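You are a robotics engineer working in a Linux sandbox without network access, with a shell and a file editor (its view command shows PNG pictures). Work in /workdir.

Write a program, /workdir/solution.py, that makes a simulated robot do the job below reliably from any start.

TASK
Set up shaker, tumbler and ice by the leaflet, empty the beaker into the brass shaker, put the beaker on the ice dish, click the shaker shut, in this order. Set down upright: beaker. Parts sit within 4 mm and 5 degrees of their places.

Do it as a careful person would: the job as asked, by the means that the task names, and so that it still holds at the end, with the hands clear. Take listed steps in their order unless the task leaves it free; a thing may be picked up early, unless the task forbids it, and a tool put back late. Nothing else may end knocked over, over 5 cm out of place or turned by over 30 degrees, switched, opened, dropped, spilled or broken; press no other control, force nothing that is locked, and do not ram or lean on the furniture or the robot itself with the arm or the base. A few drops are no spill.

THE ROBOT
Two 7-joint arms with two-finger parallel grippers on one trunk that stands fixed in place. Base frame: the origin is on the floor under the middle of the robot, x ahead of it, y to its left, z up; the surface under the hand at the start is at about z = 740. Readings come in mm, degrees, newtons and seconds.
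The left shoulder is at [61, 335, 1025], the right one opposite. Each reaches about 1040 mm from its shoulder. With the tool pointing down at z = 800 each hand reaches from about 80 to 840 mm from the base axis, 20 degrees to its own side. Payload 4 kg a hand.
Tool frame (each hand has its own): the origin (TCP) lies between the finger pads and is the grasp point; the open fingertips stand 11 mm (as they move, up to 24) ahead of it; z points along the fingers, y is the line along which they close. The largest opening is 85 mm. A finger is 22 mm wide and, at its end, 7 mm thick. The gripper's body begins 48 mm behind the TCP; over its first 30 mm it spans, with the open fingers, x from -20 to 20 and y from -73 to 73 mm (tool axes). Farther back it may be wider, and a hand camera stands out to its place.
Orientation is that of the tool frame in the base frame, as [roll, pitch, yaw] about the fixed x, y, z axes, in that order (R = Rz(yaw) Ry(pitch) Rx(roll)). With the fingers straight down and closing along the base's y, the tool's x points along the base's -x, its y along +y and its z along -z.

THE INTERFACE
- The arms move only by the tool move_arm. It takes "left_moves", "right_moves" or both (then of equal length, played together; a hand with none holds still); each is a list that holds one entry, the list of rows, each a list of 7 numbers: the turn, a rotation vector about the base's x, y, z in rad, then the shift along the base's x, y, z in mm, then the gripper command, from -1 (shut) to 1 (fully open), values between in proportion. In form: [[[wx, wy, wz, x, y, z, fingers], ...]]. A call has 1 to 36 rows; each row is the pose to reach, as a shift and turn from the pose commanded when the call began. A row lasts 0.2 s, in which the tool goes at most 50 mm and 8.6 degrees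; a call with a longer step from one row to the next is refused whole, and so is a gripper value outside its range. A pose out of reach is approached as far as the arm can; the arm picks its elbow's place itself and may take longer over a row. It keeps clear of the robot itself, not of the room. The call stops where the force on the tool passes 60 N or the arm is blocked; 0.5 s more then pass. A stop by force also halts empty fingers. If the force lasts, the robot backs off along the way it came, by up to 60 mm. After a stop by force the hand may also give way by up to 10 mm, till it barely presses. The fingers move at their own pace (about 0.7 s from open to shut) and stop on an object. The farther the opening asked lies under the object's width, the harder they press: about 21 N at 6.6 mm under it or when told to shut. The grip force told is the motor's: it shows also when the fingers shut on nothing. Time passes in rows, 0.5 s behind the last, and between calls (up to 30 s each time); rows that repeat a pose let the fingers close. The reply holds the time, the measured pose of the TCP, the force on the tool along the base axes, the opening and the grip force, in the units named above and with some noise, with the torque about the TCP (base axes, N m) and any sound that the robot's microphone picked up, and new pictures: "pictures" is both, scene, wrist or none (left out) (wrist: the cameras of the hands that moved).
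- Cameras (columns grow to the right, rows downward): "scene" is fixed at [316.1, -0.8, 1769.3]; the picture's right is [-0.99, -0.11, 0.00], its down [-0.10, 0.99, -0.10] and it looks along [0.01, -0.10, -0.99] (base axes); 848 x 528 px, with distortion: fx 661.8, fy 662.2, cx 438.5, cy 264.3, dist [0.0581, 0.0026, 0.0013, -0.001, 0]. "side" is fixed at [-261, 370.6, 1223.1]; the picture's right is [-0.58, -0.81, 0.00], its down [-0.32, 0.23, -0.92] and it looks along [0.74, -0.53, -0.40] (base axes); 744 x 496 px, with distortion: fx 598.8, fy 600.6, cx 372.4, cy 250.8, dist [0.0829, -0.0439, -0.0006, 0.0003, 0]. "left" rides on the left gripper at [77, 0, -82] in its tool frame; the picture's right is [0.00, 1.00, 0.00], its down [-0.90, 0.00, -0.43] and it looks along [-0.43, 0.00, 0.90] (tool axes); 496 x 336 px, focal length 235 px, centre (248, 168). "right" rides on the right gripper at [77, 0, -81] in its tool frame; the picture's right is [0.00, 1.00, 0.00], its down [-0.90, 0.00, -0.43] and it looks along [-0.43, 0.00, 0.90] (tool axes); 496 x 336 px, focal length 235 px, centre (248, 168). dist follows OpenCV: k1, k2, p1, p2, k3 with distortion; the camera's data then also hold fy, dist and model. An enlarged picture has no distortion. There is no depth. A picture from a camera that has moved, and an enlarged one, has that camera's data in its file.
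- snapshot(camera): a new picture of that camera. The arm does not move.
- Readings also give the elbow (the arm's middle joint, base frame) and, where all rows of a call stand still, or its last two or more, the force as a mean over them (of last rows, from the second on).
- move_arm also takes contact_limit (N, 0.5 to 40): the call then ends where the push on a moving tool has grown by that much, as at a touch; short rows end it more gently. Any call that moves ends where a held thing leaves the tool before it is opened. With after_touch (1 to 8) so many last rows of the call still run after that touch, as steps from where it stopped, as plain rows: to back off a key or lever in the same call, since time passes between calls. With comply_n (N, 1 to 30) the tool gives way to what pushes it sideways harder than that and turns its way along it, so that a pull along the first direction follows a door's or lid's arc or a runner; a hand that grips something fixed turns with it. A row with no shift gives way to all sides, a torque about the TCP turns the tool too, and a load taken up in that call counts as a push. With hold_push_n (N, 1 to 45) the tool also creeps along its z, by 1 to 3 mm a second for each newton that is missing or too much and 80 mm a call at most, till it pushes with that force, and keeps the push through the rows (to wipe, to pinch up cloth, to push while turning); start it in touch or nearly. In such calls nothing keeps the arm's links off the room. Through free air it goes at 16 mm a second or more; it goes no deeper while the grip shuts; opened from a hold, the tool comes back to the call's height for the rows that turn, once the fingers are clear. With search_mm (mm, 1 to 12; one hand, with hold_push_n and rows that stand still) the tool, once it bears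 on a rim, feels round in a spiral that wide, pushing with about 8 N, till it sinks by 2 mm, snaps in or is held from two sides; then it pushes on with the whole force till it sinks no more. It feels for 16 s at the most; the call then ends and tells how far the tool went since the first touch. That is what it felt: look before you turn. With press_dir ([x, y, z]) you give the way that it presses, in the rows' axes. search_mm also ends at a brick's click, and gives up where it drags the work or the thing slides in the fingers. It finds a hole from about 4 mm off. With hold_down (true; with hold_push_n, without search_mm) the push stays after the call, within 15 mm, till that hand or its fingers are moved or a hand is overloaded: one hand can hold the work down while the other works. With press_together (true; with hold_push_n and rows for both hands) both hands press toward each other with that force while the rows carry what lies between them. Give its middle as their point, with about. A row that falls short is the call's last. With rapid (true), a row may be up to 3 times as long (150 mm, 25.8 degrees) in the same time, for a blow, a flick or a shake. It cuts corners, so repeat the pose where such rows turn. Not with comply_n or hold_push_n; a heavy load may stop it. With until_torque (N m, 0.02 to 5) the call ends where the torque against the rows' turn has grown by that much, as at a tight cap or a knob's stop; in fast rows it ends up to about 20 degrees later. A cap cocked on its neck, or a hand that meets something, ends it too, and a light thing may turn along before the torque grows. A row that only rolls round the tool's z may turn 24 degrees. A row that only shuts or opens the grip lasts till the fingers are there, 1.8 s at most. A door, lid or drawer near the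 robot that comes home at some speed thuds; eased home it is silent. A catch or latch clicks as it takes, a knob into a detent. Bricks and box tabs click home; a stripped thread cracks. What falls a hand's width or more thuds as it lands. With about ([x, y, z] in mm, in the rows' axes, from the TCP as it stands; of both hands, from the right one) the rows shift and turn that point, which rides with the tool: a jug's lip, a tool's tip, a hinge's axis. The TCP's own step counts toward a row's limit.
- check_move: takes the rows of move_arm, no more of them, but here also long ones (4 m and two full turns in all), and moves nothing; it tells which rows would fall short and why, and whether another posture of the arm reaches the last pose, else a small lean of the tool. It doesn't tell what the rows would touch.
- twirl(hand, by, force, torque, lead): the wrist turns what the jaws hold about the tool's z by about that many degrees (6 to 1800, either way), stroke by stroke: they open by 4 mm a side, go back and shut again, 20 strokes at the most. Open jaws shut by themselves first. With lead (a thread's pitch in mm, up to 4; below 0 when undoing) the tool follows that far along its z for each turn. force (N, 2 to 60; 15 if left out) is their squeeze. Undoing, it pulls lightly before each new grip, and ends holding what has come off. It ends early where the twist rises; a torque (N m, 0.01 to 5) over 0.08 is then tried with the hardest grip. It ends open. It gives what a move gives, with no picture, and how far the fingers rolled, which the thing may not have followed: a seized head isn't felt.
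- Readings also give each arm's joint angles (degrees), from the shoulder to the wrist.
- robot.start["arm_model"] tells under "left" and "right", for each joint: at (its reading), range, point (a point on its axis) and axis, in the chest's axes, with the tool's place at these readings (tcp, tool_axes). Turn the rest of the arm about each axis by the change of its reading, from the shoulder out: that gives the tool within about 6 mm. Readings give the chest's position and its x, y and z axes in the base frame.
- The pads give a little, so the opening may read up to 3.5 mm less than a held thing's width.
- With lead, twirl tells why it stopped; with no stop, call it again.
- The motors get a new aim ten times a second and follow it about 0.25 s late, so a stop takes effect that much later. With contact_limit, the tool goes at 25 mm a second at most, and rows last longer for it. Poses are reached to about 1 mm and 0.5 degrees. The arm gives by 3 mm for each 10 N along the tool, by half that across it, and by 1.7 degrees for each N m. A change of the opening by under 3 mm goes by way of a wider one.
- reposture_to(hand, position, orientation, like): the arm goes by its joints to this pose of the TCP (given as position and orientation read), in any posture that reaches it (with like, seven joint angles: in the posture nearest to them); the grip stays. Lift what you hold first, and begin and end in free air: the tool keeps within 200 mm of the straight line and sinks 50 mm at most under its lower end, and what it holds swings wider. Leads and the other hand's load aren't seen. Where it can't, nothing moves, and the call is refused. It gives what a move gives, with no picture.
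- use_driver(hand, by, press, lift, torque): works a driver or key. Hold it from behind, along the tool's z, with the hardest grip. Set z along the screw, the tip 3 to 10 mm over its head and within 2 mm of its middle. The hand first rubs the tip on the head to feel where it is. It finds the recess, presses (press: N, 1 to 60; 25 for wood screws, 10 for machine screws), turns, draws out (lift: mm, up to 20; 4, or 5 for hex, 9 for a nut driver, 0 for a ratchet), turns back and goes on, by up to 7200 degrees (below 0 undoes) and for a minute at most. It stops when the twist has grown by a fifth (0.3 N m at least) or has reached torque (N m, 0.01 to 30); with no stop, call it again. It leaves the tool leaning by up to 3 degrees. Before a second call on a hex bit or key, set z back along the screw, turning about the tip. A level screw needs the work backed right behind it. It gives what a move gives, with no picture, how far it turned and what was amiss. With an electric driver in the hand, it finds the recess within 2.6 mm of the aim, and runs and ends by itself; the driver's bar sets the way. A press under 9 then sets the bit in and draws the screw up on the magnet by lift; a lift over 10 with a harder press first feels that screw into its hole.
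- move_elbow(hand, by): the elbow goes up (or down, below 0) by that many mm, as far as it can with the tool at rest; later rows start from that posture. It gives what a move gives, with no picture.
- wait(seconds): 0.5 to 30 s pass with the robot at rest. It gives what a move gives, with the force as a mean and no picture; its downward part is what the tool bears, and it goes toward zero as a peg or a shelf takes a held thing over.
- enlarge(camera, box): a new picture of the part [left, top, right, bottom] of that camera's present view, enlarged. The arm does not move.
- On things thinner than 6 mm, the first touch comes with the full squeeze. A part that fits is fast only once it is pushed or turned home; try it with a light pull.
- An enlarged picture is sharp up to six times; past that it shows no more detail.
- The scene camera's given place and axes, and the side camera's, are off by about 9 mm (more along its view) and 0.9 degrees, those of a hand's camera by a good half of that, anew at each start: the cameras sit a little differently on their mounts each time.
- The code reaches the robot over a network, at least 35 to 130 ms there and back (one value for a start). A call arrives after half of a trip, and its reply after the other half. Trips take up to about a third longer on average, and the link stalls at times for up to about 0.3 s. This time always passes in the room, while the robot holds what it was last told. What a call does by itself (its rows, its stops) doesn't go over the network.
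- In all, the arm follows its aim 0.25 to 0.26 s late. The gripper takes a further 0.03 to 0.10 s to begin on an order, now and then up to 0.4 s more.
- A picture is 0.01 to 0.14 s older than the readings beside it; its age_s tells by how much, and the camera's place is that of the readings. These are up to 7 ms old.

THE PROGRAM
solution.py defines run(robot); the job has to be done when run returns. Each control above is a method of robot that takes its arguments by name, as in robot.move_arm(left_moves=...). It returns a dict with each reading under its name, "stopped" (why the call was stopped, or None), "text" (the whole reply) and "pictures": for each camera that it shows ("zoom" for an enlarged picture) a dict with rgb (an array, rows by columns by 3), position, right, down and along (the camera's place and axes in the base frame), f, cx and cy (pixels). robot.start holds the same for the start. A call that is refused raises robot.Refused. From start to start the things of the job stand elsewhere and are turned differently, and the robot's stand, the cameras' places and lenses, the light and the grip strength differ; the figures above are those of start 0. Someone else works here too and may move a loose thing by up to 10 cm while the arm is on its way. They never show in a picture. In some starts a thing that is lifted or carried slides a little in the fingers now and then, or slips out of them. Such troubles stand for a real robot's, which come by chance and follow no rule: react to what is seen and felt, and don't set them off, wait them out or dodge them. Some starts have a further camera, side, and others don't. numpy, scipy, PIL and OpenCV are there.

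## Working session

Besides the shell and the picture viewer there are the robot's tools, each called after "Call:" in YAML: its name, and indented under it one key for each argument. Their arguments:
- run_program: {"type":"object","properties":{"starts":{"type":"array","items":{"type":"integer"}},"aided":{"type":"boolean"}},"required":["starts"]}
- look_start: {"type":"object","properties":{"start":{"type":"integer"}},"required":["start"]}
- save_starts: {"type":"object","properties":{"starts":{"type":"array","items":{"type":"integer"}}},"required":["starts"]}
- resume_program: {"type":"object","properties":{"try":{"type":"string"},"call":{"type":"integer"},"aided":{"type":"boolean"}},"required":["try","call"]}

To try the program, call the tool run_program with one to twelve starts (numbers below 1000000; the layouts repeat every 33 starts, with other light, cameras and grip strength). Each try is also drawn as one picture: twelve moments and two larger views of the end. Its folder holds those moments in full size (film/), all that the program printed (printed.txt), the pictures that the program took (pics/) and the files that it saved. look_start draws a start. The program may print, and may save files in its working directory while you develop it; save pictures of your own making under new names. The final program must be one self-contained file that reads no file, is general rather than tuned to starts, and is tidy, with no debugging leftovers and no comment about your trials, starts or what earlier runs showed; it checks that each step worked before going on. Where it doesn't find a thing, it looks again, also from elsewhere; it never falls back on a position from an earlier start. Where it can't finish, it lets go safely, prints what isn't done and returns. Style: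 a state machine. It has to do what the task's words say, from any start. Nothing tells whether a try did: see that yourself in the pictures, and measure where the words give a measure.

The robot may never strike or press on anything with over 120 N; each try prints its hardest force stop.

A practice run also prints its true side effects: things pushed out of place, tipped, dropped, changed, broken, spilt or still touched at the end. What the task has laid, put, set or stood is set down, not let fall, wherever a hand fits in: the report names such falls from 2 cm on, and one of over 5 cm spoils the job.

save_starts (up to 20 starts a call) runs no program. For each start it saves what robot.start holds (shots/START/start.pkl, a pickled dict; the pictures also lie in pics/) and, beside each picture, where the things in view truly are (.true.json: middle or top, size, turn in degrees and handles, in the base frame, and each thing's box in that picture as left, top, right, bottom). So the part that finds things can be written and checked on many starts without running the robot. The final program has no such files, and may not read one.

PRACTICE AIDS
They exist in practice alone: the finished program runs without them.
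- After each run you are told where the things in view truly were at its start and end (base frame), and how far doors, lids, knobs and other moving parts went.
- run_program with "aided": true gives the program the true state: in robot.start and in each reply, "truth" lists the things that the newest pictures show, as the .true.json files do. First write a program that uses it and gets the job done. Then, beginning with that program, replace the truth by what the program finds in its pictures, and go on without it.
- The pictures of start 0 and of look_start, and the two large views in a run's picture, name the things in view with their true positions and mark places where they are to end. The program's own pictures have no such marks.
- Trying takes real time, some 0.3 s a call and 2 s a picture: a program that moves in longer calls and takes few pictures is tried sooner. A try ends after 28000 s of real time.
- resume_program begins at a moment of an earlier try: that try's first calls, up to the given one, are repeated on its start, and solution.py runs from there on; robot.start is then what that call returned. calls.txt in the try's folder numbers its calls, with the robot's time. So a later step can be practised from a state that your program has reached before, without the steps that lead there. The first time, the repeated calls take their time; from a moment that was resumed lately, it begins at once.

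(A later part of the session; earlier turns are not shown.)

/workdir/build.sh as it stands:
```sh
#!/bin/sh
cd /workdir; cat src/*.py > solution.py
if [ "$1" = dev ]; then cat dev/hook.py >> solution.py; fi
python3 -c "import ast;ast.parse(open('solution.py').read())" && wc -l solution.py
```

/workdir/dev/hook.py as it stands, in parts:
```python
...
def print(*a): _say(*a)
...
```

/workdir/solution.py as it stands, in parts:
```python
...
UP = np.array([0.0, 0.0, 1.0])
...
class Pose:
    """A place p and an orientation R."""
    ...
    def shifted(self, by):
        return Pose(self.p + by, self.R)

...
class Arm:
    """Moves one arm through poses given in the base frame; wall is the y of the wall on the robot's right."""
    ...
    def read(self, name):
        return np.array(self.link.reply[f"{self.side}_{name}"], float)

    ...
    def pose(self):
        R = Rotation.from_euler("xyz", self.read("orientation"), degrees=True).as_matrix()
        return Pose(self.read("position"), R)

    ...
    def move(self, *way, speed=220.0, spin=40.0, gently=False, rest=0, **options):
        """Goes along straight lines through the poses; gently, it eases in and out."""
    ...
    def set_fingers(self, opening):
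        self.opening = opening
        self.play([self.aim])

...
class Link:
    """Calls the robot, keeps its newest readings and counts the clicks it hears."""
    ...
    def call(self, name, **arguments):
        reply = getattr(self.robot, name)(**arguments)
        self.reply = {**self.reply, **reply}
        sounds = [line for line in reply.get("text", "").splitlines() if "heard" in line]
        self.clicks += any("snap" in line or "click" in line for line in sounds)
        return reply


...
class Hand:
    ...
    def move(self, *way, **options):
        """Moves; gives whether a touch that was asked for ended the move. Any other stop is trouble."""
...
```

```bash
cd /workdir && cat > dev/y1.py <<'EOF'

np.set_printoptions(precision=1, suppress=True, linewidth=200)
def run(robot):
    link=Link(robot); arm=Arm(link,'right')
    def truth():
        T=link.call('snapshot',camera='scene').get('truth') or []
        return [(t['name'][:9],t['centre'],t['tilt']) for t in T if any(k in t['name'] for k in ('lid','cap','brass','strain'))]
    def say(tag):
        r=link.reply
        print(tag,arm.pose.p,arm.read('wrist_force'),arm.read('moment'),arm.width,[l for l in r['text'].splitlines() if 'heard' in l])
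    print(truth()); say('start'); arm.opening=32
    over=arm.aim
    for force in (23,23,32):
        arm.move(over,contact_limit=3)
        arm.move(over.shifted(-40*UP),speed=6,contact_limit=force); say(f'push {force}')
        arm.move(over.shifted(22*UP),speed=40,rest=1); say('up'); print(truth())
EOF
cat src/*.py dev/y1.py > solution.py
```

```text
(no output)
```

Call:
resume_program:
  try: "068_start426"
  call: 310
  aided: true

```text
start 426: the program ran to its end; ended at 470 s after 13 calls; force stops 0; side effects: none; picture: runs/069_start426/film.png
truly, at the start (base frame, mm): brass shaker middle [799.0, 102.0, 796.0], turned 87.0 degrees; low tumbler middle [748.0, -45.0, 781.0], turned 164.0 degrees; big ice cube middle [555.0, 270.0, 772.0], turned -3.0 degrees; big ice cube middle [555.0, 208.0, 772.0], turned 4.0 degrees; big ice cube middle [555.0, 146.0, 772.0], turned -1.0 degrees; beaker middle [716.0, 275.0, 806.0], turned 79.0 degrees; ice dish middle [555.0, 208.0, 754.0], turned -90.0 degrees; strainer insert middle [760.0, -289.0, 754.0], turned 161.0 degrees; domed shaker lid middle [480.0, -304.0, 775.0], turned -103.0 degrees; shaker cap middle [645.0, -392.0, 752.0], turned -87.0 degrees
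truly, at the end (base frame, mm): brass shaker middle [620.0, 28.0, 817.0], turned 92.0 degrees; low tumbler middle [619.0, -74.0, 794.0], turned -153.0 degrees; big ice cube middle [619.0, 28.0, 780.0], turned 0.0 degrees; big ice cube middle [620.0, 28.0, 817.0], turned 0.0 degrees; big ice cube middle [618.0, -74.0, 784.0], turned 0.0 degrees; beaker middle [555.0, 208.0, 810.0], turned 79.0 degrees; ice dish middle [555.0, 208.0, 754.0], turned -90.0 degrees; strainer insert middle [619.0, 28.0, 882.0], turned 169.0 degrees; domed shaker lid middle [620.0, 28.0, 896.0], turned -120.0 degrees; shaker cap middle [645.0, -392.0, 752.0], turned -87.0 degrees; slate stand middle [618.0, -20.0, 760.0], turned -90.0 degrees; shaker board middle [618.0, -20.0, 745.0], turned -90.0 degrees; leaflet middle [945.0, 81.0, 873.0], turned -84.0 degrees
[('brass sha', [619.0, 27.0, 817.0], 0), ('strainer ', [619.0, 27.0, 882.0], 0), ('domed sha', [619.0, 27.0, 898.0], 0), ('shaker ca', [645.0, -392.0, 752.0], 0)]
start [619.5  26.5 955.8] [-0.3 -0.5  0. ] [-0.  0.  0.] 31.8 []
push 23 [620.2  24.  948.3] [-0.1 -2.1  4.1] [0. 0. 0.] 30.4 ['heard: snap']
up [619.   28.3 975. ] [-0.3 -0.5 -0.2] [-0. -0. -0.] 32.2 []
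[('brass sha', [619.0, 27.0, 817.0], 0), ('strainer ', [619.0, 27.0, 882.0], 0), ('domed sha', [619.0, 27.0, 896.0], 0), ('shaker ca', [645.0, -392.0, 752.0], 0)]
push 23 [618.7  27.9 949.3] [-1.4  0.2  2.4] [0. 0. 0.] 29.3 []
up [618.5  26.9 976.2] [-0.3  0.  -0.2] [0. 0. 0.] 32.1 []
[('brass sha', [619.0, 27.0, 817.0], 0), ('strainer ', [619.0, 27.0, 882.0], 0), ('domed sha', [619.0, 27.0, 896.0], 0), ('shaker ca', [645.0, -392.0, 752.0], 0)]
push 32 [619.5  27.2 949. ] [0.4 0.2 1.7] [-0.  0.  0.] 31.4 []
up [619.6  27.1 975.7] [-0.9  0.3 -0.2] [-0. -0.  0.] 32.1 []
[('brass sha', [620.0, 28.0, 817.0], 0), ('strainer ', [619.0, 28.0, 882.0], 0), ('domed sha', [620.0, 28.0, 896.0], 0), ('shaker ca', [645.0, -392.0, 752.0], 0)]
```

```bash
cd /workdir && cat > dev/y0.py <<'EOF'

np.set_printoptions(precision=1, suppress=True, linewidth=200)
def run(robot):
    link=Link(robot); arm=Arm(link,'right')
    print(robot.start['text'][:900])
    def truth():
        T=link.call('snapshot',camera='scene').get('truth') or []
        return [(t['name'][:9],t['centre'],t['tilt']) for t in T if any(k in t['name'] for k in ('lid','cap','brass','strain'))]
    print(truth())
EOF
cat src/*.py dev/y0.py > solution.py
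```

```text
(no output)
```

Call:
resume_program:
  try: "068_start426"
  call: 315
  aided: true

```text
start 426: the program ran to its end; ended at 459 s after 1 calls; force stops 0; side effects: none; picture: runs/070_start426/film.png
truly, at the start (base frame, mm): brass shaker middle [799.0, 102.0, 796.0], turned 87.0 degrees; low tumbler middle [748.0, -45.0, 781.0], turned 164.0 degrees; big ice cube middle [555.0, 270.0, 772.0], turned -3.0 degrees; big ice cube middle [555.0, 208.0, 772.0], turned 4.0 degrees; big ice cube middle [555.0, 146.0, 772.0], turned -1.0 degrees; beaker middle [716.0, 275.0, 806.0], turned 79.0 degrees; ice dish middle [555.0, 208.0, 754.0], turned -90.0 degrees; strainer insert middle [760.0, -289.0, 754.0], turned 161.0 degrees; domed shaker lid middle [480.0, -304.0, 775.0], turned -103.0 degrees; shaker cap middle [645.0, -392.0, 752.0], turned -87.0 degrees
truly, at the end (base frame, mm): brass shaker middle [620.0, 27.0, 817.0], turned 93.0 degrees; low tumbler middle [619.0, -74.0, 794.0], turned -153.0 degrees; big ice cube middle [618.0, -74.0, 784.0], turned 0.0 degrees; beaker middle [555.0, 208.0, 810.0], turned 79.0 degrees; ice dish middle [555.0, 208.0, 754.0], turned -90.0 degrees; strainer insert middle [619.0, 27.0, 882.0], turned 169.0 degrees; domed shaker lid middle [620.0, 27.0, 898.0], turned -120.0 degrees; shaker cap middle [645.0, -392.0, 752.0], turned -87.0 degrees; slate stand middle [618.0, -20.0, 760.0], turned -90.0 degrees; shaker board middle [618.0, -20.0, 745.0], turned -90.0 degrees; leaflet middle [945.0, 81.0, 873.0], turned -84.0 degrees
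clock: 459.3
left_position: [365.9, 613.4, 1044.8]
left_orientation: [179.7, 0.4, 41.8]
left_wrist_force: [0.4, -0.2, 0.3]
left_moment: [0.04, -0.01, 0.0]
left_grip_width: 84.6
left_grasp_force: 0.1
left_joint angles: [-71.9, 20.3, -40.6, 87.2, 13.0, 77.8, -11.6]
left_elbow: [97.0, 467.4, 1421.7]
right_position: [620.3, 28.4, 982.6]
right_orientation: [-179.3, -0.5, 32.9]
right_wrist_force: [-0.3, -0.5, 0.0]
right_moment: [-0.02, 0.02, 0.0]
right_grip_width: 31.4
right_grasp_force: 0.0
right_joint angles: [24.1, 60.3, -43.5, 26.4, 36.7, 98.8, -9.4]
right_elbow: [394.9, -185.7, 1233.7]
right joints allow a turn about the tool's z of: [170.0, -190.0]
chest position: [-0.1, 0.0, 1024.7]
chest axes: [[1.0, 0.0, 0.0], [0.0, 1.0, 0.0], [0.0, 0.0, 1.0]]
[('brass sha', [620.0, 27.0, 817.0], 0), ('strainer ', [619.0, 27.0, 882.0], 0), ('domed sha', [620.0, 27.0, 898.0], 0), ('shaker ca', [645.0, -392.0, 752.0], 0)]
```

```bash
cd /workdir && cat > dev/y0.py <<'EOF'

np.set_printoptions(precision=1, suppress=True, linewidth=200)
def run(robot):
    link=Link(robot); arm=Arm(link,'right')
    print([l for l in robot.start['text'].splitlines() if not l.startswith(('left','chest','right_j','right j','right_e'))], robot.start.get('stopped'))
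    def truth():
        T=link.call('snapshot',camera='scene').get('truth') or []
        return [(t['name'][:9],t['centre'],t['tilt']) for t in T if any(k in t['name'] for k in ('lid','brass','strain'))]
    print(truth())
EOF
cat src/*.py dev/y0.py > solution.py
```

```text
(no output)
```

Call:
resume_program:
  try: "068_start426"
  call: 311
  aided: true

```text
start 426: the program ran to its end; ended at 449 s after 1 calls; force stops 0; side effects: cobbler lid is still touched; picture: runs/071_start426/film.png
truly, at the start (base frame, mm): brass shaker middle [799.0, 102.0, 796.0], turned 87.0 degrees; low tumbler middle [748.0, -45.0, 781.0], turned 164.0 degrees; big ice cube middle [555.0, 270.0, 772.0], turned -3.0 degrees; big ice cube middle [555.0, 208.0, 772.0], turned 4.0 degrees; big ice cube middle [555.0, 146.0, 772.0], turned -1.0 degrees; beaker middle [716.0, 275.0, 806.0], turned 79.0 degrees; ice dish middle [555.0, 208.0, 754.0], turned -90.0 degrees; strainer insert middle [760.0, -289.0, 754.0], turned 161.0 degrees; domed shaker lid middle [480.0, -304.0, 775.0], turned -103.0 degrees; shaker cap middle [645.0, -392.0, 752.0], turned -87.0 degrees
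truly, at the end (base frame, mm): brass shaker middle [619.0, 27.0, 817.0], turned 92.0 degrees; low tumbler middle [619.0, -75.0, 794.0], turned -153.0 degrees; big ice cube middle [618.0, -74.0, 784.0], turned 0.0 degrees; beaker middle [555.0, 208.0, 810.0], turned 79.0 degrees; ice dish middle [555.0, 208.0, 754.0], turned -90.0 degrees; strainer insert middle [619.0, 27.0, 882.0], turned 169.0 degrees; domed shaker lid middle [619.0, 27.0, 898.0], turned -120.0 degrees; shaker cap middle [645.0, -392.0, 752.0], turned -87.0 degrees; slate stand middle [618.0, -20.0, 760.0], turned -90.0 degrees; shaker board middle [618.0, -20.0, 745.0], turned -90.0 degrees; leaflet middle [945.0, 81.0, 873.0], turned -84.0 degrees
['clock: 449.1', 'right_position: [619.6, 25.5, 949.9]', 'right_orientation: [-179.7, -0.4, 33.1]', 'right_wrist_force: [0.3, -1.3, 4.9]', 'right_moment: [-0.06, 0.02, 0.01]', 'right_grip_width: 31.4', 'right_grasp_force: 0.2', 'heard: snap', "stopped in row 24 (right hand): the force on the tool changed by as much as was asked; the commanded pose now lies on the row's line, as far along as the tool got"] stopped in row 24 (right hand): the force on the tool changed by as much as was asked; the commanded pose now lies on the row's line, as far along as the tool got
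[('brass sha', [619.0, 27.0, 817.0], 0), ('strainer ', [619.0, 27.0, 882.0], 0), ('domed sha', [619.0, 27.0, 898.0], 0)]
```

Call:
resume_program:
  try: "068_start426"
  call: 314
  aided: true

```text
start 426: the program ran to its end; ended at 458 s after 1 calls; force stops 0; side effects: cobbler lid is still touched; picture: runs/072_start426/film.png
truly, at the start (base frame, mm): brass shaker middle [799.0, 102.0, 796.0], turned 87.0 degrees; low tumbler middle [748.0, -45.0, 781.0], turned 164.0 degrees; big ice cube middle [555.0, 270.0, 772.0], turned -3.0 degrees; big ice cube middle [555.0, 208.0, 772.0], turned 4.0 degrees; big ice cube middle [555.0, 146.0, 772.0], turned -1.0 degrees; beaker middle [716.0, 275.0, 806.0], turned 79.0 degrees; ice dish middle [555.0, 208.0, 754.0], turned -90.0 degrees; strainer insert middle [760.0, -289.0, 754.0], turned 161.0 degrees; domed shaker lid middle [480.0, -304.0, 775.0], turned -103.0 degrees; shaker cap middle [645.0, -392.0, 752.0], turned -87.0 degrees
truly, at the end (base frame, mm): brass shaker middle [620.0, 27.0, 817.0], turned 93.0 degrees; low tumbler middle [619.0, -74.0, 794.0], turned -153.0 degrees; big ice cube middle [618.0, -74.0, 784.0], turned 0.0 degrees; beaker middle [555.0, 208.0, 810.0], turned 79.0 degrees; ice dish middle [555.0, 208.0, 754.0], turned -90.0 degrees; strainer insert middle [619.0, 27.0, 882.0], turned 169.0 degrees; domed shaker lid middle [620.0, 27.0, 898.0], turned -120.0 degrees; shaker cap middle [645.0, -392.0, 752.0], turned -87.0 degrees; slate stand middle [618.0, -20.0, 760.0], turned -90.0 degrees; shaker board middle [618.0, -20.0, 745.0], turned -90.0 degrees; leaflet middle [945.0, 81.0, 873.0], turned -84.0 degrees
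['clock: 457.5', 'right_position: [620.3, 27.2, 950.1]', 'right_orientation: [-179.9, -0.5, 32.9]', 'right_wrist_force: [-0.9, -0.9, 1.9]', 'right_moment: [-0.07, 0.02, -0.01]', 'right_grip_width: 31.4', 'right_grasp_force: 0.1', "stopped in row 24 (right hand): the force on the tool changed by as much as was asked; the commanded pose now lies on the row's line, as far along as the tool got"] stopped in row 24 (right hand): the force on the tool changed by as much as was asked; the commanded pose now lies on the row's line, as far along as the tool got
[('brass sha', [620.0, 27.0, 817.0], 0), ('strainer ', [619.0, 27.0, 882.0], 0), ('domed sha', [620.0, 27.0, 898.0], 0)]
```

```bash
cd /workdir && cat > dev/y2.py <<'EOF'

np.set_printoptions(precision=1, suppress=True, linewidth=200)
def run(robot):
    link=Link(robot); arm=Arm(link,'right')
    def truth():
        T=link.call('snapshot',camera='right').get('truth') or []
        return [(t['name'][:9],t['centre'],t['tilt']) for t in T if any(k in t['name'] for k in ('lid','brass','strain'))]
    def say(tag):
        r=link.reply
        print(tag,arm.pose.p,arm.read('wrist_force'),arm.width,[l for l in r['text'].splitlines() if 'heard' in l],truth())
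    arm.opening=62
    p=Pose([620,27,869+62],arm.pose.R)
    arm.move(arm.aim,rest=3)
    arm.move(p,speed=40,rest=2); say('at')
    arm.set_fingers(0); arm.move(p,rest=3); say('shut')
    for h in (2,4,8,14):
        arm.move(p.shifted(h*UP),speed=6,rest=3); say(h)
EOF
cat src/*.py dev/y2.py > solution.py
```

```text
(no output)
```

Call:
resume_program:
  try: "068_start426"
  call: 315
  aided: true

```text
start 426: the program ran to its end; ended at 474 s after 14 calls; force stops 0; side effects: cobbler lid is still touched; picture: runs/073_start426/film.png
truly, at the start (base frame, mm): brass shaker middle [799.0, 102.0, 796.0], turned 87.0 degrees; low tumbler middle [748.0, -45.0, 781.0], turned 164.0 degrees; big ice cube middle [555.0, 270.0, 772.0], turned -3.0 degrees; big ice cube middle [555.0, 208.0, 772.0], turned 4.0 degrees; big ice cube middle [555.0, 146.0, 772.0], turned -1.0 degrees; beaker middle [716.0, 275.0, 806.0], turned 79.0 degrees; ice dish middle [555.0, 208.0, 754.0], turned -90.0 degrees; strainer insert middle [760.0, -289.0, 754.0], turned 161.0 degrees; domed shaker lid middle [480.0, -304.0, 775.0], turned -103.0 degrees; shaker cap middle [645.0, -392.0, 752.0], turned -87.0 degrees
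truly, at the end (base frame, mm): brass shaker middle [619.0, 27.0, 830.0], turned 93.0 degrees; low tumbler middle [619.0, -75.0, 794.0], turned -153.0 degrees; big ice cube middle [618.0, -74.0, 784.0], turned 0.0 degrees; beaker middle [555.0, 208.0, 810.0], turned 79.0 degrees; ice dish middle [555.0, 208.0, 754.0], turned -90.0 degrees; strainer insert middle [619.0, 27.0, 894.0], turned 169.0 degrees; domed shaker lid middle [619.0, 27.0, 910.0], turned -120.0 degrees; shaker cap middle [645.0, -392.0, 752.0], turned -87.0 degrees; slate stand middle [618.0, -20.0, 760.0], turned -90.0 degrees; shaker board middle [618.0, -20.0, 745.0], turned -90.0 degrees; leaflet middle [945.0, 81.0, 873.0], turned -84.0 degrees
at [620.5  26.4 930.8] [ 0.7  0.3 -0.1] 62.7 [] [('brass sha', [620.0, 27.0, 817.0], 0), ('strainer ', [619.0, 27.0, 882.0], 0), ('domed sha', [620.0, 27.0, 898.0], 0)]
shut [620.2  26.8 931. ] [-0.6  1.3  0.1] 39.7 [] [('brass sha', [620.0, 27.0, 817.0], 0), ('strainer ', [620.0, 27.0, 882.0], 0), ('domed sha', [620.0, 27.0, 898.0], 0)]
2 [620.9  26.5 931.1] [-1.9  1.1 -2. ] 39.7 [] [('brass sha', [620.0, 27.0, 817.0], 0), ('strainer ', [620.0, 27.0, 882.0], 0), ('domed sha', [620.0, 26.0, 898.0], 0)]
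4 [621.1  26.7 932. ] [-0.2  0.6 -6. ] 39.7 [] [('brass sha', [620.0, 27.0, 818.0], 0), ('strainer ', [620.0, 27.0, 883.0], 0), ('domed sha', [620.0, 27.0, 899.0], 0)]
8 [620.8  27.2 938.5] [-0.5  0.1 -5.5] 39.7 [] [('brass sha', [620.0, 28.0, 824.0], 0), ('strainer ', [620.0, 28.0, 889.0], 0), ('domed sha', [620.0, 27.0, 905.0], 0)]
14 [619.8  26.8 943.5] [-0.1  0.4 -6.2] 39.7 [] [('brass sha', [619.0, 27.0, 830.0], 0), ('strainer ', [619.0, 27.0, 894.0], 0), ('domed sha', [619.0, 27.0, 910.0], 0)]
```

```bash
cd /workdir && ./build.sh && cmp solution.py dev/final_C.py && echo same
```

```text
2290 solution.py
same
```

Call:
run_program:
  starts: [428,429,430,431,432,433,434]

```text
start 428: the program ran to its end; ended at 485 s after 346 calls; force stops 0; side effects: none; picture: runs/074_start428/film.png
truly, at the start (base frame, mm): brass shaker middle [723.0, 69.0, 777.0], turned 89.0 degrees; low tumbler middle [648.0, -182.0, 781.0], turned -135.0 degrees; big ice cube middle [455.0, 170.0, 772.0], turned -3.0 degrees; big ice cube middle [455.0, 108.0, 772.0], turned 4.0 degrees; big ice cube middle [455.0, 46.0, 772.0], turned -1.0 degrees; beaker middle [615.0, 245.0, 796.0], turned 65.0 degrees; ice dish middle [455.0, 108.0, 754.0], turned -90.0 degrees; strainer insert middle [395.0, -173.0, 760.0], turned -13.0 degrees; domed shaker lid middle [604.0, -337.0, 779.0], turned -80.0 degrees; shaker cap middle [435.0, -393.0, 762.0], turned 24.0 degrees
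truly, at the end (base frame, mm): brass shaker middle [520.0, -72.0, 817.0], turned 25.0 degrees; low tumbler middle [517.0, -173.0, 794.0], turned -155.0 degrees; big ice cube middle [516.0, -173.0, 784.0], turned 0.0 degrees; big ice cube middle [520.0, -70.0, 817.0], turned -1.0 degrees; big ice cube middle [521.0, -73.0, 780.0], turned 0.0 degrees; beaker middle [454.0, 108.0, 810.0], turned 35.0 degrees; ice dish middle [455.0, 108.0, 754.0], turned -90.0 degrees; strainer insert middle [520.0, -72.0, 882.0], turned -2.0 degrees; domed shaker lid middle [520.0, -72.0, 896.0], turned -77.0 degrees; shaker cap middle [520.0, -72.0, 919.0], turned 27.0 degrees
Done: the shaker in the large well
Done: the tumbler in the small well
Done: the first cube in the shaker
Done: the second cube in the shaker
Done: the third cube in the tumbler
Done: the ice dish lying level
Done: the beaker emptied into the shaker and stood on the dish
Done: the strainer in the shaker
Done: the lid clicked on
Done: the cap clicked on
The job is done.

start 429: the program ran to its end; ended at 615 s after 378 calls; force stops 0; side effects: none; picture: runs/074_start429/film.png
truly, at the start (base frame, mm): brass shaker middle [547.0, -8.0, 798.0], turned 24.0 degrees; low tumbler middle [433.0, -392.0, 786.0], turned -104.0 degrees; big ice cube middle [305.0, 170.0, 772.0], turned -3.0 degrees; big ice cube middle [305.0, 108.0, 772.0], turned 4.0 degrees; big ice cube middle [305.0, 46.0, 772.0], turned -1.0 degrees; beaker middle [454.0, 150.0, 806.0], turned -16.0 degrees; ice dish middle [305.0, 108.0, 754.0], turned -90.0 degrees; strainer insert middle [497.0, -149.0, 759.0], turned 28.0 degrees; domed shaker lid middle [316.0, -300.0, 779.0], turned -90.0 degrees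; shaker cap middle [214.0, -158.0, 752.0], turned 29.0 degrees; slate stand middle [368.0, -120.0, 760.0], turned -90.0 degrees; shaker board middle [368.0, -120.0, 745.0], turned -90.0 degrees; leaflet middle [705.0, -105.0, 873.0], turned -80.0 degrees
truly, at the end (base frame, mm): brass shaker middle [369.0, -72.0, 817.0], turned 124.0 degrees; low tumbler middle [368.0, -173.0, 794.0], turned -103.0 degrees; big ice cube middle [367.0, -172.0, 784.0], turned 0.0 degrees; big ice cube middle [369.0, -72.0, 817.0], turned 0.0 degrees; big ice cube middle [370.0, -74.0, 780.0], turned 1.0 degrees; beaker middle [304.0, 109.0, 810.0], turned -32.0 degrees; ice dish middle [305.0, 108.0, 754.0], turned -90.0 degrees; strainer insert middle [369.0, -72.0, 882.0], turned 30.0 degrees; domed shaker lid middle [369.0, -72.0, 896.0], turned -89.0 degrees; shaker cap middle [369.0, -72.0, 919.0], turned 27.0 degrees
Done: the shaker in the large well
Done: the tumbler in the small well
Done: the first cube in the shaker
Done: the second cube in the shaker
Done: the third cube in the tumbler
Done: the ice dish lying level
Done: the beaker emptied into the shaker and stood on the dish
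Done: the strainer in the shaker
Done: the lid clicked on
Done: the cap clicked on
The job is done.

start 430: the program ran to its end; ended at 523 s after 353 calls; force stops 0; side effects: none; picture: runs/074_start430/film.png
truly, at the start (base frame, mm): brass shaker middle [664.0, 113.0, 799.0], turned -101.0 degrees; low tumbler middle [621.0, -96.0, 786.0], turned -165.0 degrees; big ice cube middle [455.0, 220.0, 772.0], turned -3.0 degrees; big ice cube middle [455.0, 158.0, 772.0], turned 4.0 degrees; big ice cube middle [455.0, 96.0, 772.0], turned -1.0 degrees; beaker middle [599.0, 294.0, 796.0], turned 134.0 degrees; ice dish middle [455.0, 158.0, 754.0], turned -90.0 degrees; strainer insert middle [586.0, -432.0, 759.0], turned 120.0 degrees; domed shaker lid middle [402.0, -278.0, 777.0], turned 138.0 degrees; shaker cap middle [417.0, -406.0, 757.0], turned -117.0 degrees
truly, at the end (base frame, mm): brass shaker middle [520.0, -22.0, 817.0], turned -131.0 degrees; low tumbler middle [518.0, -122.0, 794.0], turned 150.0 degrees; big ice cube middle [520.0, -22.0, 817.0], turned 0.0 degrees; big ice cube middle [519.0, -123.0, 784.0], turned 0.0 degrees; big ice cube middle [518.0, -22.0, 780.0], turned 0.0 degrees; beaker middle [456.0, 158.0, 810.0], turned 119.0 degrees; ice dish middle [455.0, 158.0, 754.0], turned -90.0 degrees; strainer insert middle [519.0, -21.0, 882.0], turned 116.0 degrees; domed shaker lid middle [520.0, -22.0, 896.0], turned 137.0 degrees; shaker cap middle [520.0, -22.0, 919.0], turned -114.0 degrees
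Done: the shaker in the large well
Done: the tumbler in the small well
Done: the first cube in the shaker
Done: the second cube in the shaker
Done: the third cube in the tumbler
Done: the ice dish lying level
Done: the beaker emptied into the shaker and stood on the dish
Done: the strainer in the shaker
Done: the lid clicked on
Done: the cap clicked on
The job is done.

start 431: the program ran to its end; ended at 581 s after 383 calls; force stops 0; side effects: none; picture: runs/074_start431/film.png
truly, at the start (base frame, mm): brass shaker middle [464.0, 136.0, 809.0], turned 110.0 degrees; low tumbler middle [347.0, -232.0, 786.0], turned 63.0 degrees; big ice cube middle [305.0, 220.0, 772.0], turned -3.0 degrees; big ice cube middle [305.0, 158.0, 772.0], turned 4.0 degrees; big ice cube middle [305.0, 96.0, 772.0], turned -1.0 degrees; beaker middle [401.0, 291.0, 796.0], turned -176.0 degrees; ice dish middle [305.0, 158.0, 754.0], turned -90.0 degrees; strainer insert middle [464.0, -392.0, 763.0], turned -50.0 degrees; domed shaker lid middle [511.0, -106.0, 774.0], turned -177.0 degrees; shaker cap middle [326.0, -415.0, 758.0], turned 45.0 degrees; slate stand middle [368.0, -70.0, 760.0], turned -90.0 degrees; shaker board middle [368.0, -70.0, 745.0], turned -90.0 degrees
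truly, at the end (base frame, mm): brass shaker middle [368.0, -22.0, 817.0], turned 108.0 degrees; low tumbler middle [368.0, -123.0, 794.0], turned 63.0 degrees; big ice cube middle [369.0, -124.0, 784.0], turned -4.0 degrees; big ice cube middle [369.0, -20.0, 817.0], turned 0.0 degrees; big ice cube middle [370.0, -22.0, 780.0], turned 0.0 degrees; beaker middle [306.0, 158.0, 810.0], turned 169.0 degrees; ice dish middle [305.0, 158.0, 754.0], turned -90.0 degrees; strainer insert middle [369.0, -21.0, 882.0], turned -50.0 degrees; domed shaker lid middle [368.0, -22.0, 896.0], turned 158.0 degrees; shaker cap middle [368.0, -22.0, 919.0], turned 60.0 degrees
Done: the shaker in the large well
Done: the tumbler in the small well
Done: the first cube in the shaker
Done: the second cube in the shaker
Done: the third cube in the tumbler
Done: the ice dish lying level
Done: the beaker emptied into the shaker and stood on the dish
Done: the strainer in the shaker
Trouble: the fingers do not hold the lid as they should
Done: the lid clicked on
Done: the cap clicked on
The job is done.

start 432: the program ran to its end; ended at 579 s after 391 calls; force stops 0; side effects: none; picture: runs/074_start432/film.png
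truly, at the start (base frame, mm): brass shaker middle [645.0, 126.0, 777.0], turned -90.0 degrees; low tumbler middle [594.0, -229.0, 782.0], turned 24.0 degrees; big ice cube middle [405.0, 220.0, 772.0], turned -3.0 degrees; big ice cube middle [405.0, 158.0, 772.0], turned 4.0 degrees; big ice cube middle [405.0, 96.0, 772.0], turned -1.0 degrees; beaker middle [496.0, 235.0, 806.0], turned -109.0 degrees; ice dish middle [405.0, 158.0, 754.0], turned -90.0 degrees; strainer insert middle [522.0, -392.0, 763.0], turned 104.0 degrees; domed shaker lid middle [326.0, -160.0, 774.0], turned 54.0 degrees; shaker cap middle [350.0, -333.0, 758.0], turned -36.0 degrees; slate stand middle [468.0, -70.0, 760.0], turned -90.0 degrees; shaker board middle [468.0, -70.0, 745.0], turned -90.0 degrees
truly, at the end (base frame, mm): brass shaker middle [467.0, -21.0, 817.0], turned 90.0 degrees; low tumbler middle [467.0, -123.0, 794.0], turned 23.0 degrees; big ice cube middle [467.0, -123.0, 784.0], turned 90.0 degrees; big ice cube middle [467.0, -21.0, 817.0], turned 0.0 degrees; big ice cube middle [466.0, -24.0, 780.0], turned 0.0 degrees; beaker middle [404.0, 156.0, 810.0], turned -109.0 degrees; ice dish middle [405.0, 158.0, 754.0], turned -90.0 degrees; strainer insert middle [467.0, -21.0, 882.0], turned 104.0 degrees; domed shaker lid middle [467.0, -21.0, 896.0], turned 59.0 degrees; shaker cap middle [467.0, -21.0, 919.0], turned -67.0 degrees
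Done: the shaker in the large well
Done: the tumbler in the small well
Done: the first cube in the shaker
Done: the second cube in the shaker
Done: the third cube in the tumbler
Done: the ice dish lying level
Done: the beaker emptied into the shaker and stood on the dish
Done: the strainer in the shaker
Done: the lid clicked on
Trouble: the fingers do not hold the cap as they should
Done: the cap clicked on
The job is done.

start 433: the program ran to its end; ended at 515 s after 345 calls; force stops 0; side effects: none; picture: runs/074_start433/film.png
truly, at the start (base frame, mm): brass shaker middle [589.0, 127.0, 809.0], turned 177.0 degrees; low tumbler middle [662.0, -194.0, 776.0], turned -158.0 degrees; big ice cube middle [455.0, 220.0, 772.0], turned -3.0 degrees; big ice cube middle [455.0, 158.0, 772.0], turned 4.0 degrees; big ice cube middle [455.0, 96.0, 772.0], turned -1.0 degrees; beaker middle [637.0, 287.0, 796.0], turned 97.0 degrees; ice dish middle [455.0, 158.0, 754.0], turned -90.0 degrees; strainer insert middle [371.0, -366.0, 753.0], turned -66.0 degrees; domed shaker lid middle [373.0, -54.0, 774.0], turned -147.0 degrees; shaker cap middle [530.0, -247.0, 762.0], turned -47.0 degrees; slate stand middle [518.0, -70.0, 760.0], turned -90.0 degrees; shaker board middle [518.0, -70.0, 745.0], turned -90.0 degrees
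truly, at the end (base frame, mm): brass shaker middle [520.0, -23.0, 817.0], turned 177.0 degrees; low tumbler middle [518.0, -125.0, 794.0], turned 141.0 degrees; big ice cube middle [521.0, -22.0, 817.0], turned 0.0 degrees; big ice cube middle [517.0, -124.0, 784.0], turned 0.0 degrees; big ice cube middle [522.0, -24.0, 780.0], turned 0.0 degrees; beaker middle [455.0, 157.0, 810.0], turned 81.0 degrees; ice dish middle [455.0, 158.0, 754.0], turned -90.0 degrees; strainer insert middle [520.0, -22.0, 882.0], turned -65.0 degrees; domed shaker lid middle [520.0, -23.0, 896.0], turned -152.0 degrees; shaker cap middle [520.0, -23.0, 919.0], turned -44.0 degrees
Done: the shaker in the large well
Done: the tumbler in the small well
Done: the first cube in the shaker
Done: the second cube in the shaker
Done: the third cube in the tumbler
Done: the ice dish lying level
Done: the beaker emptied into the shaker and stood on the dish
Done: the strainer in the shaker
Done: the lid clicked on
Done: the cap clicked on
The job is done.

start 434: the program ran to its end; ended at 559 s after 373 calls; force stops 0; side effects: none; picture: runs/074_start434/film.png
truly, at the start (base frame, mm): brass shaker middle [619.0, 143.0, 777.0], turned 106.0 degrees; low tumbler middle [573.0, -270.0, 776.0], turned 57.0 degrees; big ice cube middle [355.0, 220.0, 772.0], turned -3.0 degrees; big ice cube middle [355.0, 158.0, 772.0], turned 4.0 degrees; big ice cube middle [355.0, 96.0, 772.0], turned -1.0 degrees; beaker middle [487.0, 258.0, 806.0], turned -175.0 degrees; ice dish middle [355.0, 158.0, 754.0], turned -90.0 degrees; strainer insert middle [543.0, -412.0, 759.0], turned 43.0 degrees; domed shaker lid middle [544.0, -157.0, 776.0], turned -99.0 degrees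; shaker cap middle [414.0, -399.0, 762.0], turned 38.0 degrees; slate stand middle [418.0, -70.0, 760.0], turned -90.0 degrees; shaker board middle [418.0, -70.0, 745.0], turned -90.0 degrees; leaflet middle [742.0, -122.0, 873.0], turned -88.0 degrees
truly, at the end (base frame, mm): brass shaker middle [419.0, -23.0, 817.0], turned 31.0 degrees; low tumbler middle [418.0, -122.0, 794.0], turned 57.0 degrees; big ice cube middle [418.0, -122.0, 784.0], turned 0.0 degrees; big ice cube middle [419.0, -22.0, 817.0], turned 0.0 degrees; big ice cube middle [420.0, -21.0, 780.0], turned 0.0 degrees; beaker middle [355.0, 156.0, 810.0], turned 160.0 degrees; ice dish middle [355.0, 158.0, 754.0], turned -90.0 degrees; strainer insert middle [419.0, -23.0, 882.0], turned 65.0 degrees; domed shaker lid middle [419.0, -23.0, 896.0], turned -102.0 degrees; shaker cap middle [419.0, -23.0, 919.0], turned 42.0 degrees
Done: the shaker in the large well
Done: the tumbler in the small well
Done: the first cube in the shaker
Done: the second cube in the shaker
Done: the third cube in the tumbler
Done: the ice dish lying level
Done: the beaker emptied into the shaker and stood on the dish
Done: the strainer in the shaker
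Done: the lid clicked on
Done: the cap clicked on
The job is done.
```

Call:
run_program:
  starts: [435,436,437,438,439,440]

```text
start 435: the program ran to its end; ended at 554 s after 366 calls; force stops 0; side effects: none; picture: runs/075_start435/film.png
truly, at the start (base frame, mm): brass shaker middle [663.0, 41.0, 799.0], turned -82.0 degrees; low tumbler middle [647.0, -237.0, 781.0], turned -47.0 degrees; big ice cube middle [455.0, 221.0, 768.0], turned -2.0 degrees; big ice cube middle [452.0, 179.0, 768.0], turned 5.0 degrees; big ice cube middle [441.0, 128.0, 772.0], turned 13.0 degrees; beaker middle [613.0, 242.0, 806.0], turned 57.0 degrees; ice dish middle [464.0, 116.0, 754.0], turned 12.0 degrees; strainer insert middle [447.0, -447.0, 753.0], turned -51.0 degrees; domed shaker lid middle [653.0, -105.0, 775.0], turned -148.0 degrees; shaker cap middle [666.0, -353.0, 752.0], turned -139.0 degrees; slate stand middle [518.0, -70.0, 760.0], turned -90.0 degrees
truly, at the end (base frame, mm): brass shaker middle [519.0, -21.0, 817.0], turned -110.0 degrees; low tumbler middle [518.0, -123.0, 794.0], turned -48.0 degrees; big ice cube middle [519.0, -22.0, 780.0], turned 0.0 degrees; big ice cube middle [519.0, -21.0, 817.0], turned 0.0 degrees; big ice cube middle [518.0, -122.0, 784.0], turned 0.0 degrees; beaker middle [466.0, 116.0, 810.0], turned 39.0 degrees; ice dish middle [464.0, 116.0, 754.0], turned 13.0 degrees; strainer insert middle [519.0, -21.0, 882.0], turned -52.0 degrees; domed shaker lid middle [519.0, -21.0, 896.0], turned -144.0 degrees; shaker cap middle [519.0, -21.0, 919.0], turned -139.0 degrees
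Done: the shaker in the large well
Done: the tumbler in the small well
Done: the first cube in the shaker
Done: the second cube in the shaker
Done: the third cube in the tumbler
Done: the ice dish lying level
Done: the beaker emptied into the shaker and stood on the dish
Done: the strainer in the shaker
Done: the lid clicked on
Done: the cap clicked on
The job is done.

start 436: the program ran to its end; ended at 604 s after 415 calls; force stops 0; side effects: none; picture: runs/075_start436/film.png
truly, at the start (base frame, mm): brass shaker middle [551.0, 149.0, 809.0], turned 178.0 degrees; low tumbler middle [596.0, -110.0, 782.0], turned -122.0 degrees; big ice cube middle [405.0, 270.0, 768.0], turned -3.0 degrees; big ice cube middle [405.0, 208.0, 768.0], turned 4.0 degrees; big ice cube middle [398.0, 156.0, 772.0], turned 42.0 degrees; beaker middle [562.0, 279.0, 806.0], turned 77.0 degrees; ice dish middle [381.0, 145.0, 754.0], turned -176.0 degrees; strainer insert middle [511.0, -336.0, 763.0], turned -107.0 degrees; domed shaker lid middle [464.0, -189.0, 779.0], turned -164.0 degrees; shaker cap middle [378.0, -52.0, 762.0], turned -87.0 degrees; slate stand middle [468.0, -20.0, 760.0], turned -90.0 degrees; shaker board middle [468.0, -20.0, 745.0], turned -90.0 degrees
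truly, at the end (base frame, mm): brass shaker middle [470.0, 27.0, 817.0], turned -137.0 degrees; low tumbler middle [467.0, -73.0, 794.0], turned -162.0 degrees; big ice cube middle [470.0, 26.0, 780.0], turned 0.0 degrees; big ice cube middle [470.0, 27.0, 817.0], turned 0.0 degrees; big ice cube middle [467.0, -74.0, 784.0], turned 90.0 degrees; beaker middle [380.0, 144.0, 810.0], turned 66.0 degrees; ice dish middle [381.0, 145.0, 754.0], turned -176.0 degrees; strainer insert middle [470.0, 27.0, 882.0], turned -107.0 degrees; domed shaker lid middle [470.0, 27.0, 896.0], turned -171.0 degrees; shaker cap middle [470.0, 28.0, 920.0], turned -145.0 degrees
Done: the shaker in the large well
Done: the tumbler in the small well
Done: the first cube in the shaker
Done: the second cube in the shaker
Done: the third cube in the tumbler
Done: the ice dish lying level
Done: the beaker emptied into the shaker and stood on the dish
Done: the strainer in the shaker
Trouble: the fingers do not hold the lid as they should
Trouble: the lid slipped out of the fingers
Done: the lid clicked on
Done: the cap clicked on
The job is done.

start 437: the program ran to its end; ended at 603 s after 413 calls; force stops 0; side effects: none; picture: runs/075_start437/film.png
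truly, at the start (base frame, mm): brass shaker middle [466.0, 160.0, 809.0], turned -90.0 degrees; low tumbler middle [478.0, -263.0, 786.0], turned -90.0 degrees; big ice cube middle [355.0, 270.0, 768.0], turned -3.0 degrees; big ice cube middle [355.0, 208.0, 768.0], turned 4.0 degrees; big ice cube middle [355.0, 146.0, 768.0], turned -1.0 degrees; beaker middle [426.0, 262.0, 806.0], turned -15.0 degrees; ice dish middle [343.0, 367.0, 744.0], turned 173.0 degrees; strainer insert middle [568.0, -113.0, 753.0], turned -87.0 degrees; domed shaker lid middle [291.0, -332.0, 775.0], turned -170.0 degrees; shaker cap middle [390.0, -343.0, 762.0], turned 82.0 degrees; slate stand middle [418.0, -20.0, 760.0], turned -90.0 degrees; shaker board middle [418.0, -20.0, 745.0], turned -90.0 degrees; leaflet middle [768.0, -96.0, 873.0], turned -86.0 degrees
truly, at the end (base frame, mm): brass shaker middle [418.0, 30.0, 817.0], turned -90.0 degrees; low tumbler middle [418.0, -73.0, 794.0], turned -90.0 degrees; big ice cube middle [417.0, -72.0, 784.0], turned -90.0 degrees; big ice cube middle [420.0, 29.0, 817.0], turned 0.0 degrees; big ice cube middle [420.0, 31.0, 780.0], turned 0.0 degrees; beaker middle [344.0, 367.0, 800.0], turned -12.0 degrees; ice dish middle [343.0, 367.0, 744.0], turned 173.0 degrees; strainer insert middle [419.0, 30.0, 882.0], turned -86.0 degrees; domed shaker lid middle [418.0, 30.0, 896.0], turned -172.0 degrees; shaker cap middle [418.0, 30.0, 919.0], turned 82.0 degrees
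Done: the shaker in the large well
Done: the tumbler in the small well
Done: the first cube in the shaker
Done: the second cube in the shaker
Done: the third cube in the tumbler
Done: the ice dish lying level
Done: the beaker emptied into the shaker and stood on the dish
Done: the strainer in the shaker
Done: the lid clicked on
Done: the cap clicked on
The job is done.

start 438: the program ran to its end; ended at 541 s after 354 calls; force stops 0; side effects: none; picture: runs/075_start438/film.png
truly, at the start (base frame, mm): brass shaker middle [463.0, 92.0, 809.0], turned 2.0 degrees; low tumbler middle [493.0, -240.0, 786.0], turned 171.0 degrees; big ice cube middle [355.0, 220.0, 772.0], turned -3.0 degrees; big ice cube middle [355.0, 158.0, 772.0], turned 4.0 degrees; big ice cube middle [355.0, 96.0, 772.0], turned -1.0 degrees; beaker middle [506.0, 235.0, 806.0], turned -52.0 degrees; ice dish middle [355.0, 158.0, 754.0], turned -90.0 degrees; strainer insert middle [371.0, -267.0, 763.0], turned -127.0 degrees; domed shaker lid middle [281.0, -141.0, 775.0], turned -81.0 degrees; shaker cap middle [388.0, -447.0, 752.0], turned 100.0 degrees; slate stand middle [418.0, -70.0, 760.0], turned -90.0 degrees; shaker board middle [418.0, -70.0, 745.0], turned -90.0 degrees
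truly, at the end (base frame, mm): brass shaker middle [420.0, -23.0, 817.0], turned 2.0 degrees; low tumbler middle [417.0, -123.0, 794.0], turned 172.0 degrees; big ice cube middle [416.0, -123.0, 784.0], turned -1.0 degrees; big ice cube middle [419.0, -23.0, 817.0], turned 0.0 degrees; big ice cube middle [419.0, -23.0, 780.0], turned 0.0 degrees; beaker middle [355.0, 157.0, 810.0], turned -81.0 degrees; ice dish middle [355.0, 158.0, 754.0], turned -90.0 degrees; strainer insert middle [420.0, -23.0, 882.0], turned -128.0 degrees; domed shaker lid middle [420.0, -23.0, 896.0], turned -82.0 degrees; shaker cap middle [420.0, -23.0, 919.0], turned 100.0 degrees
Done: the shaker in the large well
Done: the tumbler in the small well
Done: the first cube in the shaker
Done: the second cube in the shaker
Done: the third cube in the tumbler
Done: the ice dish lying level
Done: the beaker emptied into the shaker and stood on the dish
Done: the strainer in the shaker
Done: the lid clicked on
Done: the cap clicked on
The job is done.

start 439: the program ran to its end; ended at 627 s after 472 calls; force stops 0; side effects: none; picture: runs/075_start439/film.png
truly, at the start (base frame, mm): brass shaker middle [566.0, 110.0, 809.0], turned -90.0 degrees; low tumbler middle [655.0, -175.0, 776.0], turned -68.0 degrees; big ice cube middle [455.0, 220.0, 772.0], turned -3.0 degrees; big ice cube middle [455.0, 158.0, 772.0], turned 4.0 degrees; big ice cube middle [455.0, 96.0, 772.0], turned -1.0 degrees; beaker middle [549.0, 199.0, 806.0], turned 170.0 degrees; ice dish middle [455.0, 158.0, 754.0], turned -90.0 degrees; strainer insert middle [620.0, -413.0, 761.0], turned -20.0 degrees; domed shaker lid middle [394.0, -193.0, 776.0], turned 88.0 degrees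; shaker cap middle [507.0, -236.0, 762.0], turned -16.0 degrees
truly, at the end (base frame, mm): brass shaker middle [517.0, -22.0, 817.0], turned -90.0 degrees; low tumbler middle [517.0, -123.0, 794.0], turned -129.0 degrees; big ice cube middle [517.0, -123.0, 784.0], turned 90.0 degrees; big ice cube middle [517.0, -22.0, 817.0], turned 0.0 degrees; big ice cube middle [517.0, -21.0, 780.0], turned 0.0 degrees; beaker middle [455.0, 156.0, 810.0], turned 170.0 degrees; ice dish middle [455.0, 158.0, 754.0], turned -90.0 degrees; strainer insert middle [518.0, -22.0, 882.0], turned -13.0 degrees; domed shaker lid middle [517.0, -22.0, 896.0], turned 88.0 degrees; shaker cap middle [517.0, -22.0, 919.0], turned -16.0 degrees
Trouble: a cube is not borne out
Trouble: a cube is not borne out
Done: the shaker in the large well
Done: the tumbler in the small well
Done: the first cube in the shaker
Done: the second cube in the shaker
Done: the third cube in the tumbler
Done: the ice dish lying level
Done: the beaker emptied into the shaker and stood on the dish
Done: the strainer in the shaker
Done: the lid clicked on
Done: the cap clicked on
The job is done.

start 440: the program ran to its end; ended at 528 s after 376 calls; force stops 0; side effects: none; picture: runs/075_start440/film.png
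truly, at the start (base frame, mm): brass shaker middle [660.0, 181.0, 799.0], turned -120.0 degrees; low tumbler middle [654.0, -140.0, 776.0], turned -15.0 degrees; big ice cube middle [455.0, 270.0, 772.0], turned -3.0 degrees; big ice cube middle [455.0, 208.0, 772.0], turned 4.0 degrees; big ice cube middle [455.0, 146.0, 772.0], turned -1.0 degrees; beaker middle [559.0, 307.0, 806.0], turned 14.0 degrees; ice dish middle [455.0, 208.0, 754.0], turned -90.0 degrees; strainer insert middle [522.0, -322.0, 763.0], turned 41.0 degrees; domed shaker lid middle [378.0, -104.0, 775.0], turned -18.0 degrees; shaker cap middle [397.0, -350.0, 757.0], turned 74.0 degrees; slate stand middle [518.0, -20.0, 760.0], turned -90.0 degrees; shaker board middle [518.0, -20.0, 745.0], turned -90.0 degrees
truly, at the end (base frame, mm): brass shaker middle [518.0, 29.0, 817.0], turned -129.0 degrees; low tumbler middle [517.0, -73.0, 794.0], turned -20.0 degrees; big ice cube middle [517.0, -72.0, 784.0], turned 0.0 degrees; big ice cube middle [519.0, 29.0, 780.0], turned -1.0 degrees; big ice cube middle [518.0, 28.0, 817.0], turned 0.0 degrees; beaker middle [455.0, 208.0, 810.0], turned -4.0 degrees; ice dish middle [455.0, 208.0, 754.0], turned -90.0 degrees; strainer insert middle [517.0, 29.0, 882.0], turned 42.0 degrees; domed shaker lid middle [518.0, 29.0, 896.0], turned -11.0 degrees; shaker cap middle [518.0, 29.0, 919.0], turned -2.0 degrees
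Done: the shaker in the large well
Done: the tumbler in the small well
Done: the first cube in the shaker
Done: the second cube in the shaker
Done: the third cube in the tumbler
Done: the ice dish lying level
Trouble: the beaker slipped out of the fingers
Done: the beaker emptied into the shaker and stood on the dish
Done: the strainer in the shaker
Done: the lid clicked on
Done: the cap clicked on
The job is done.
```

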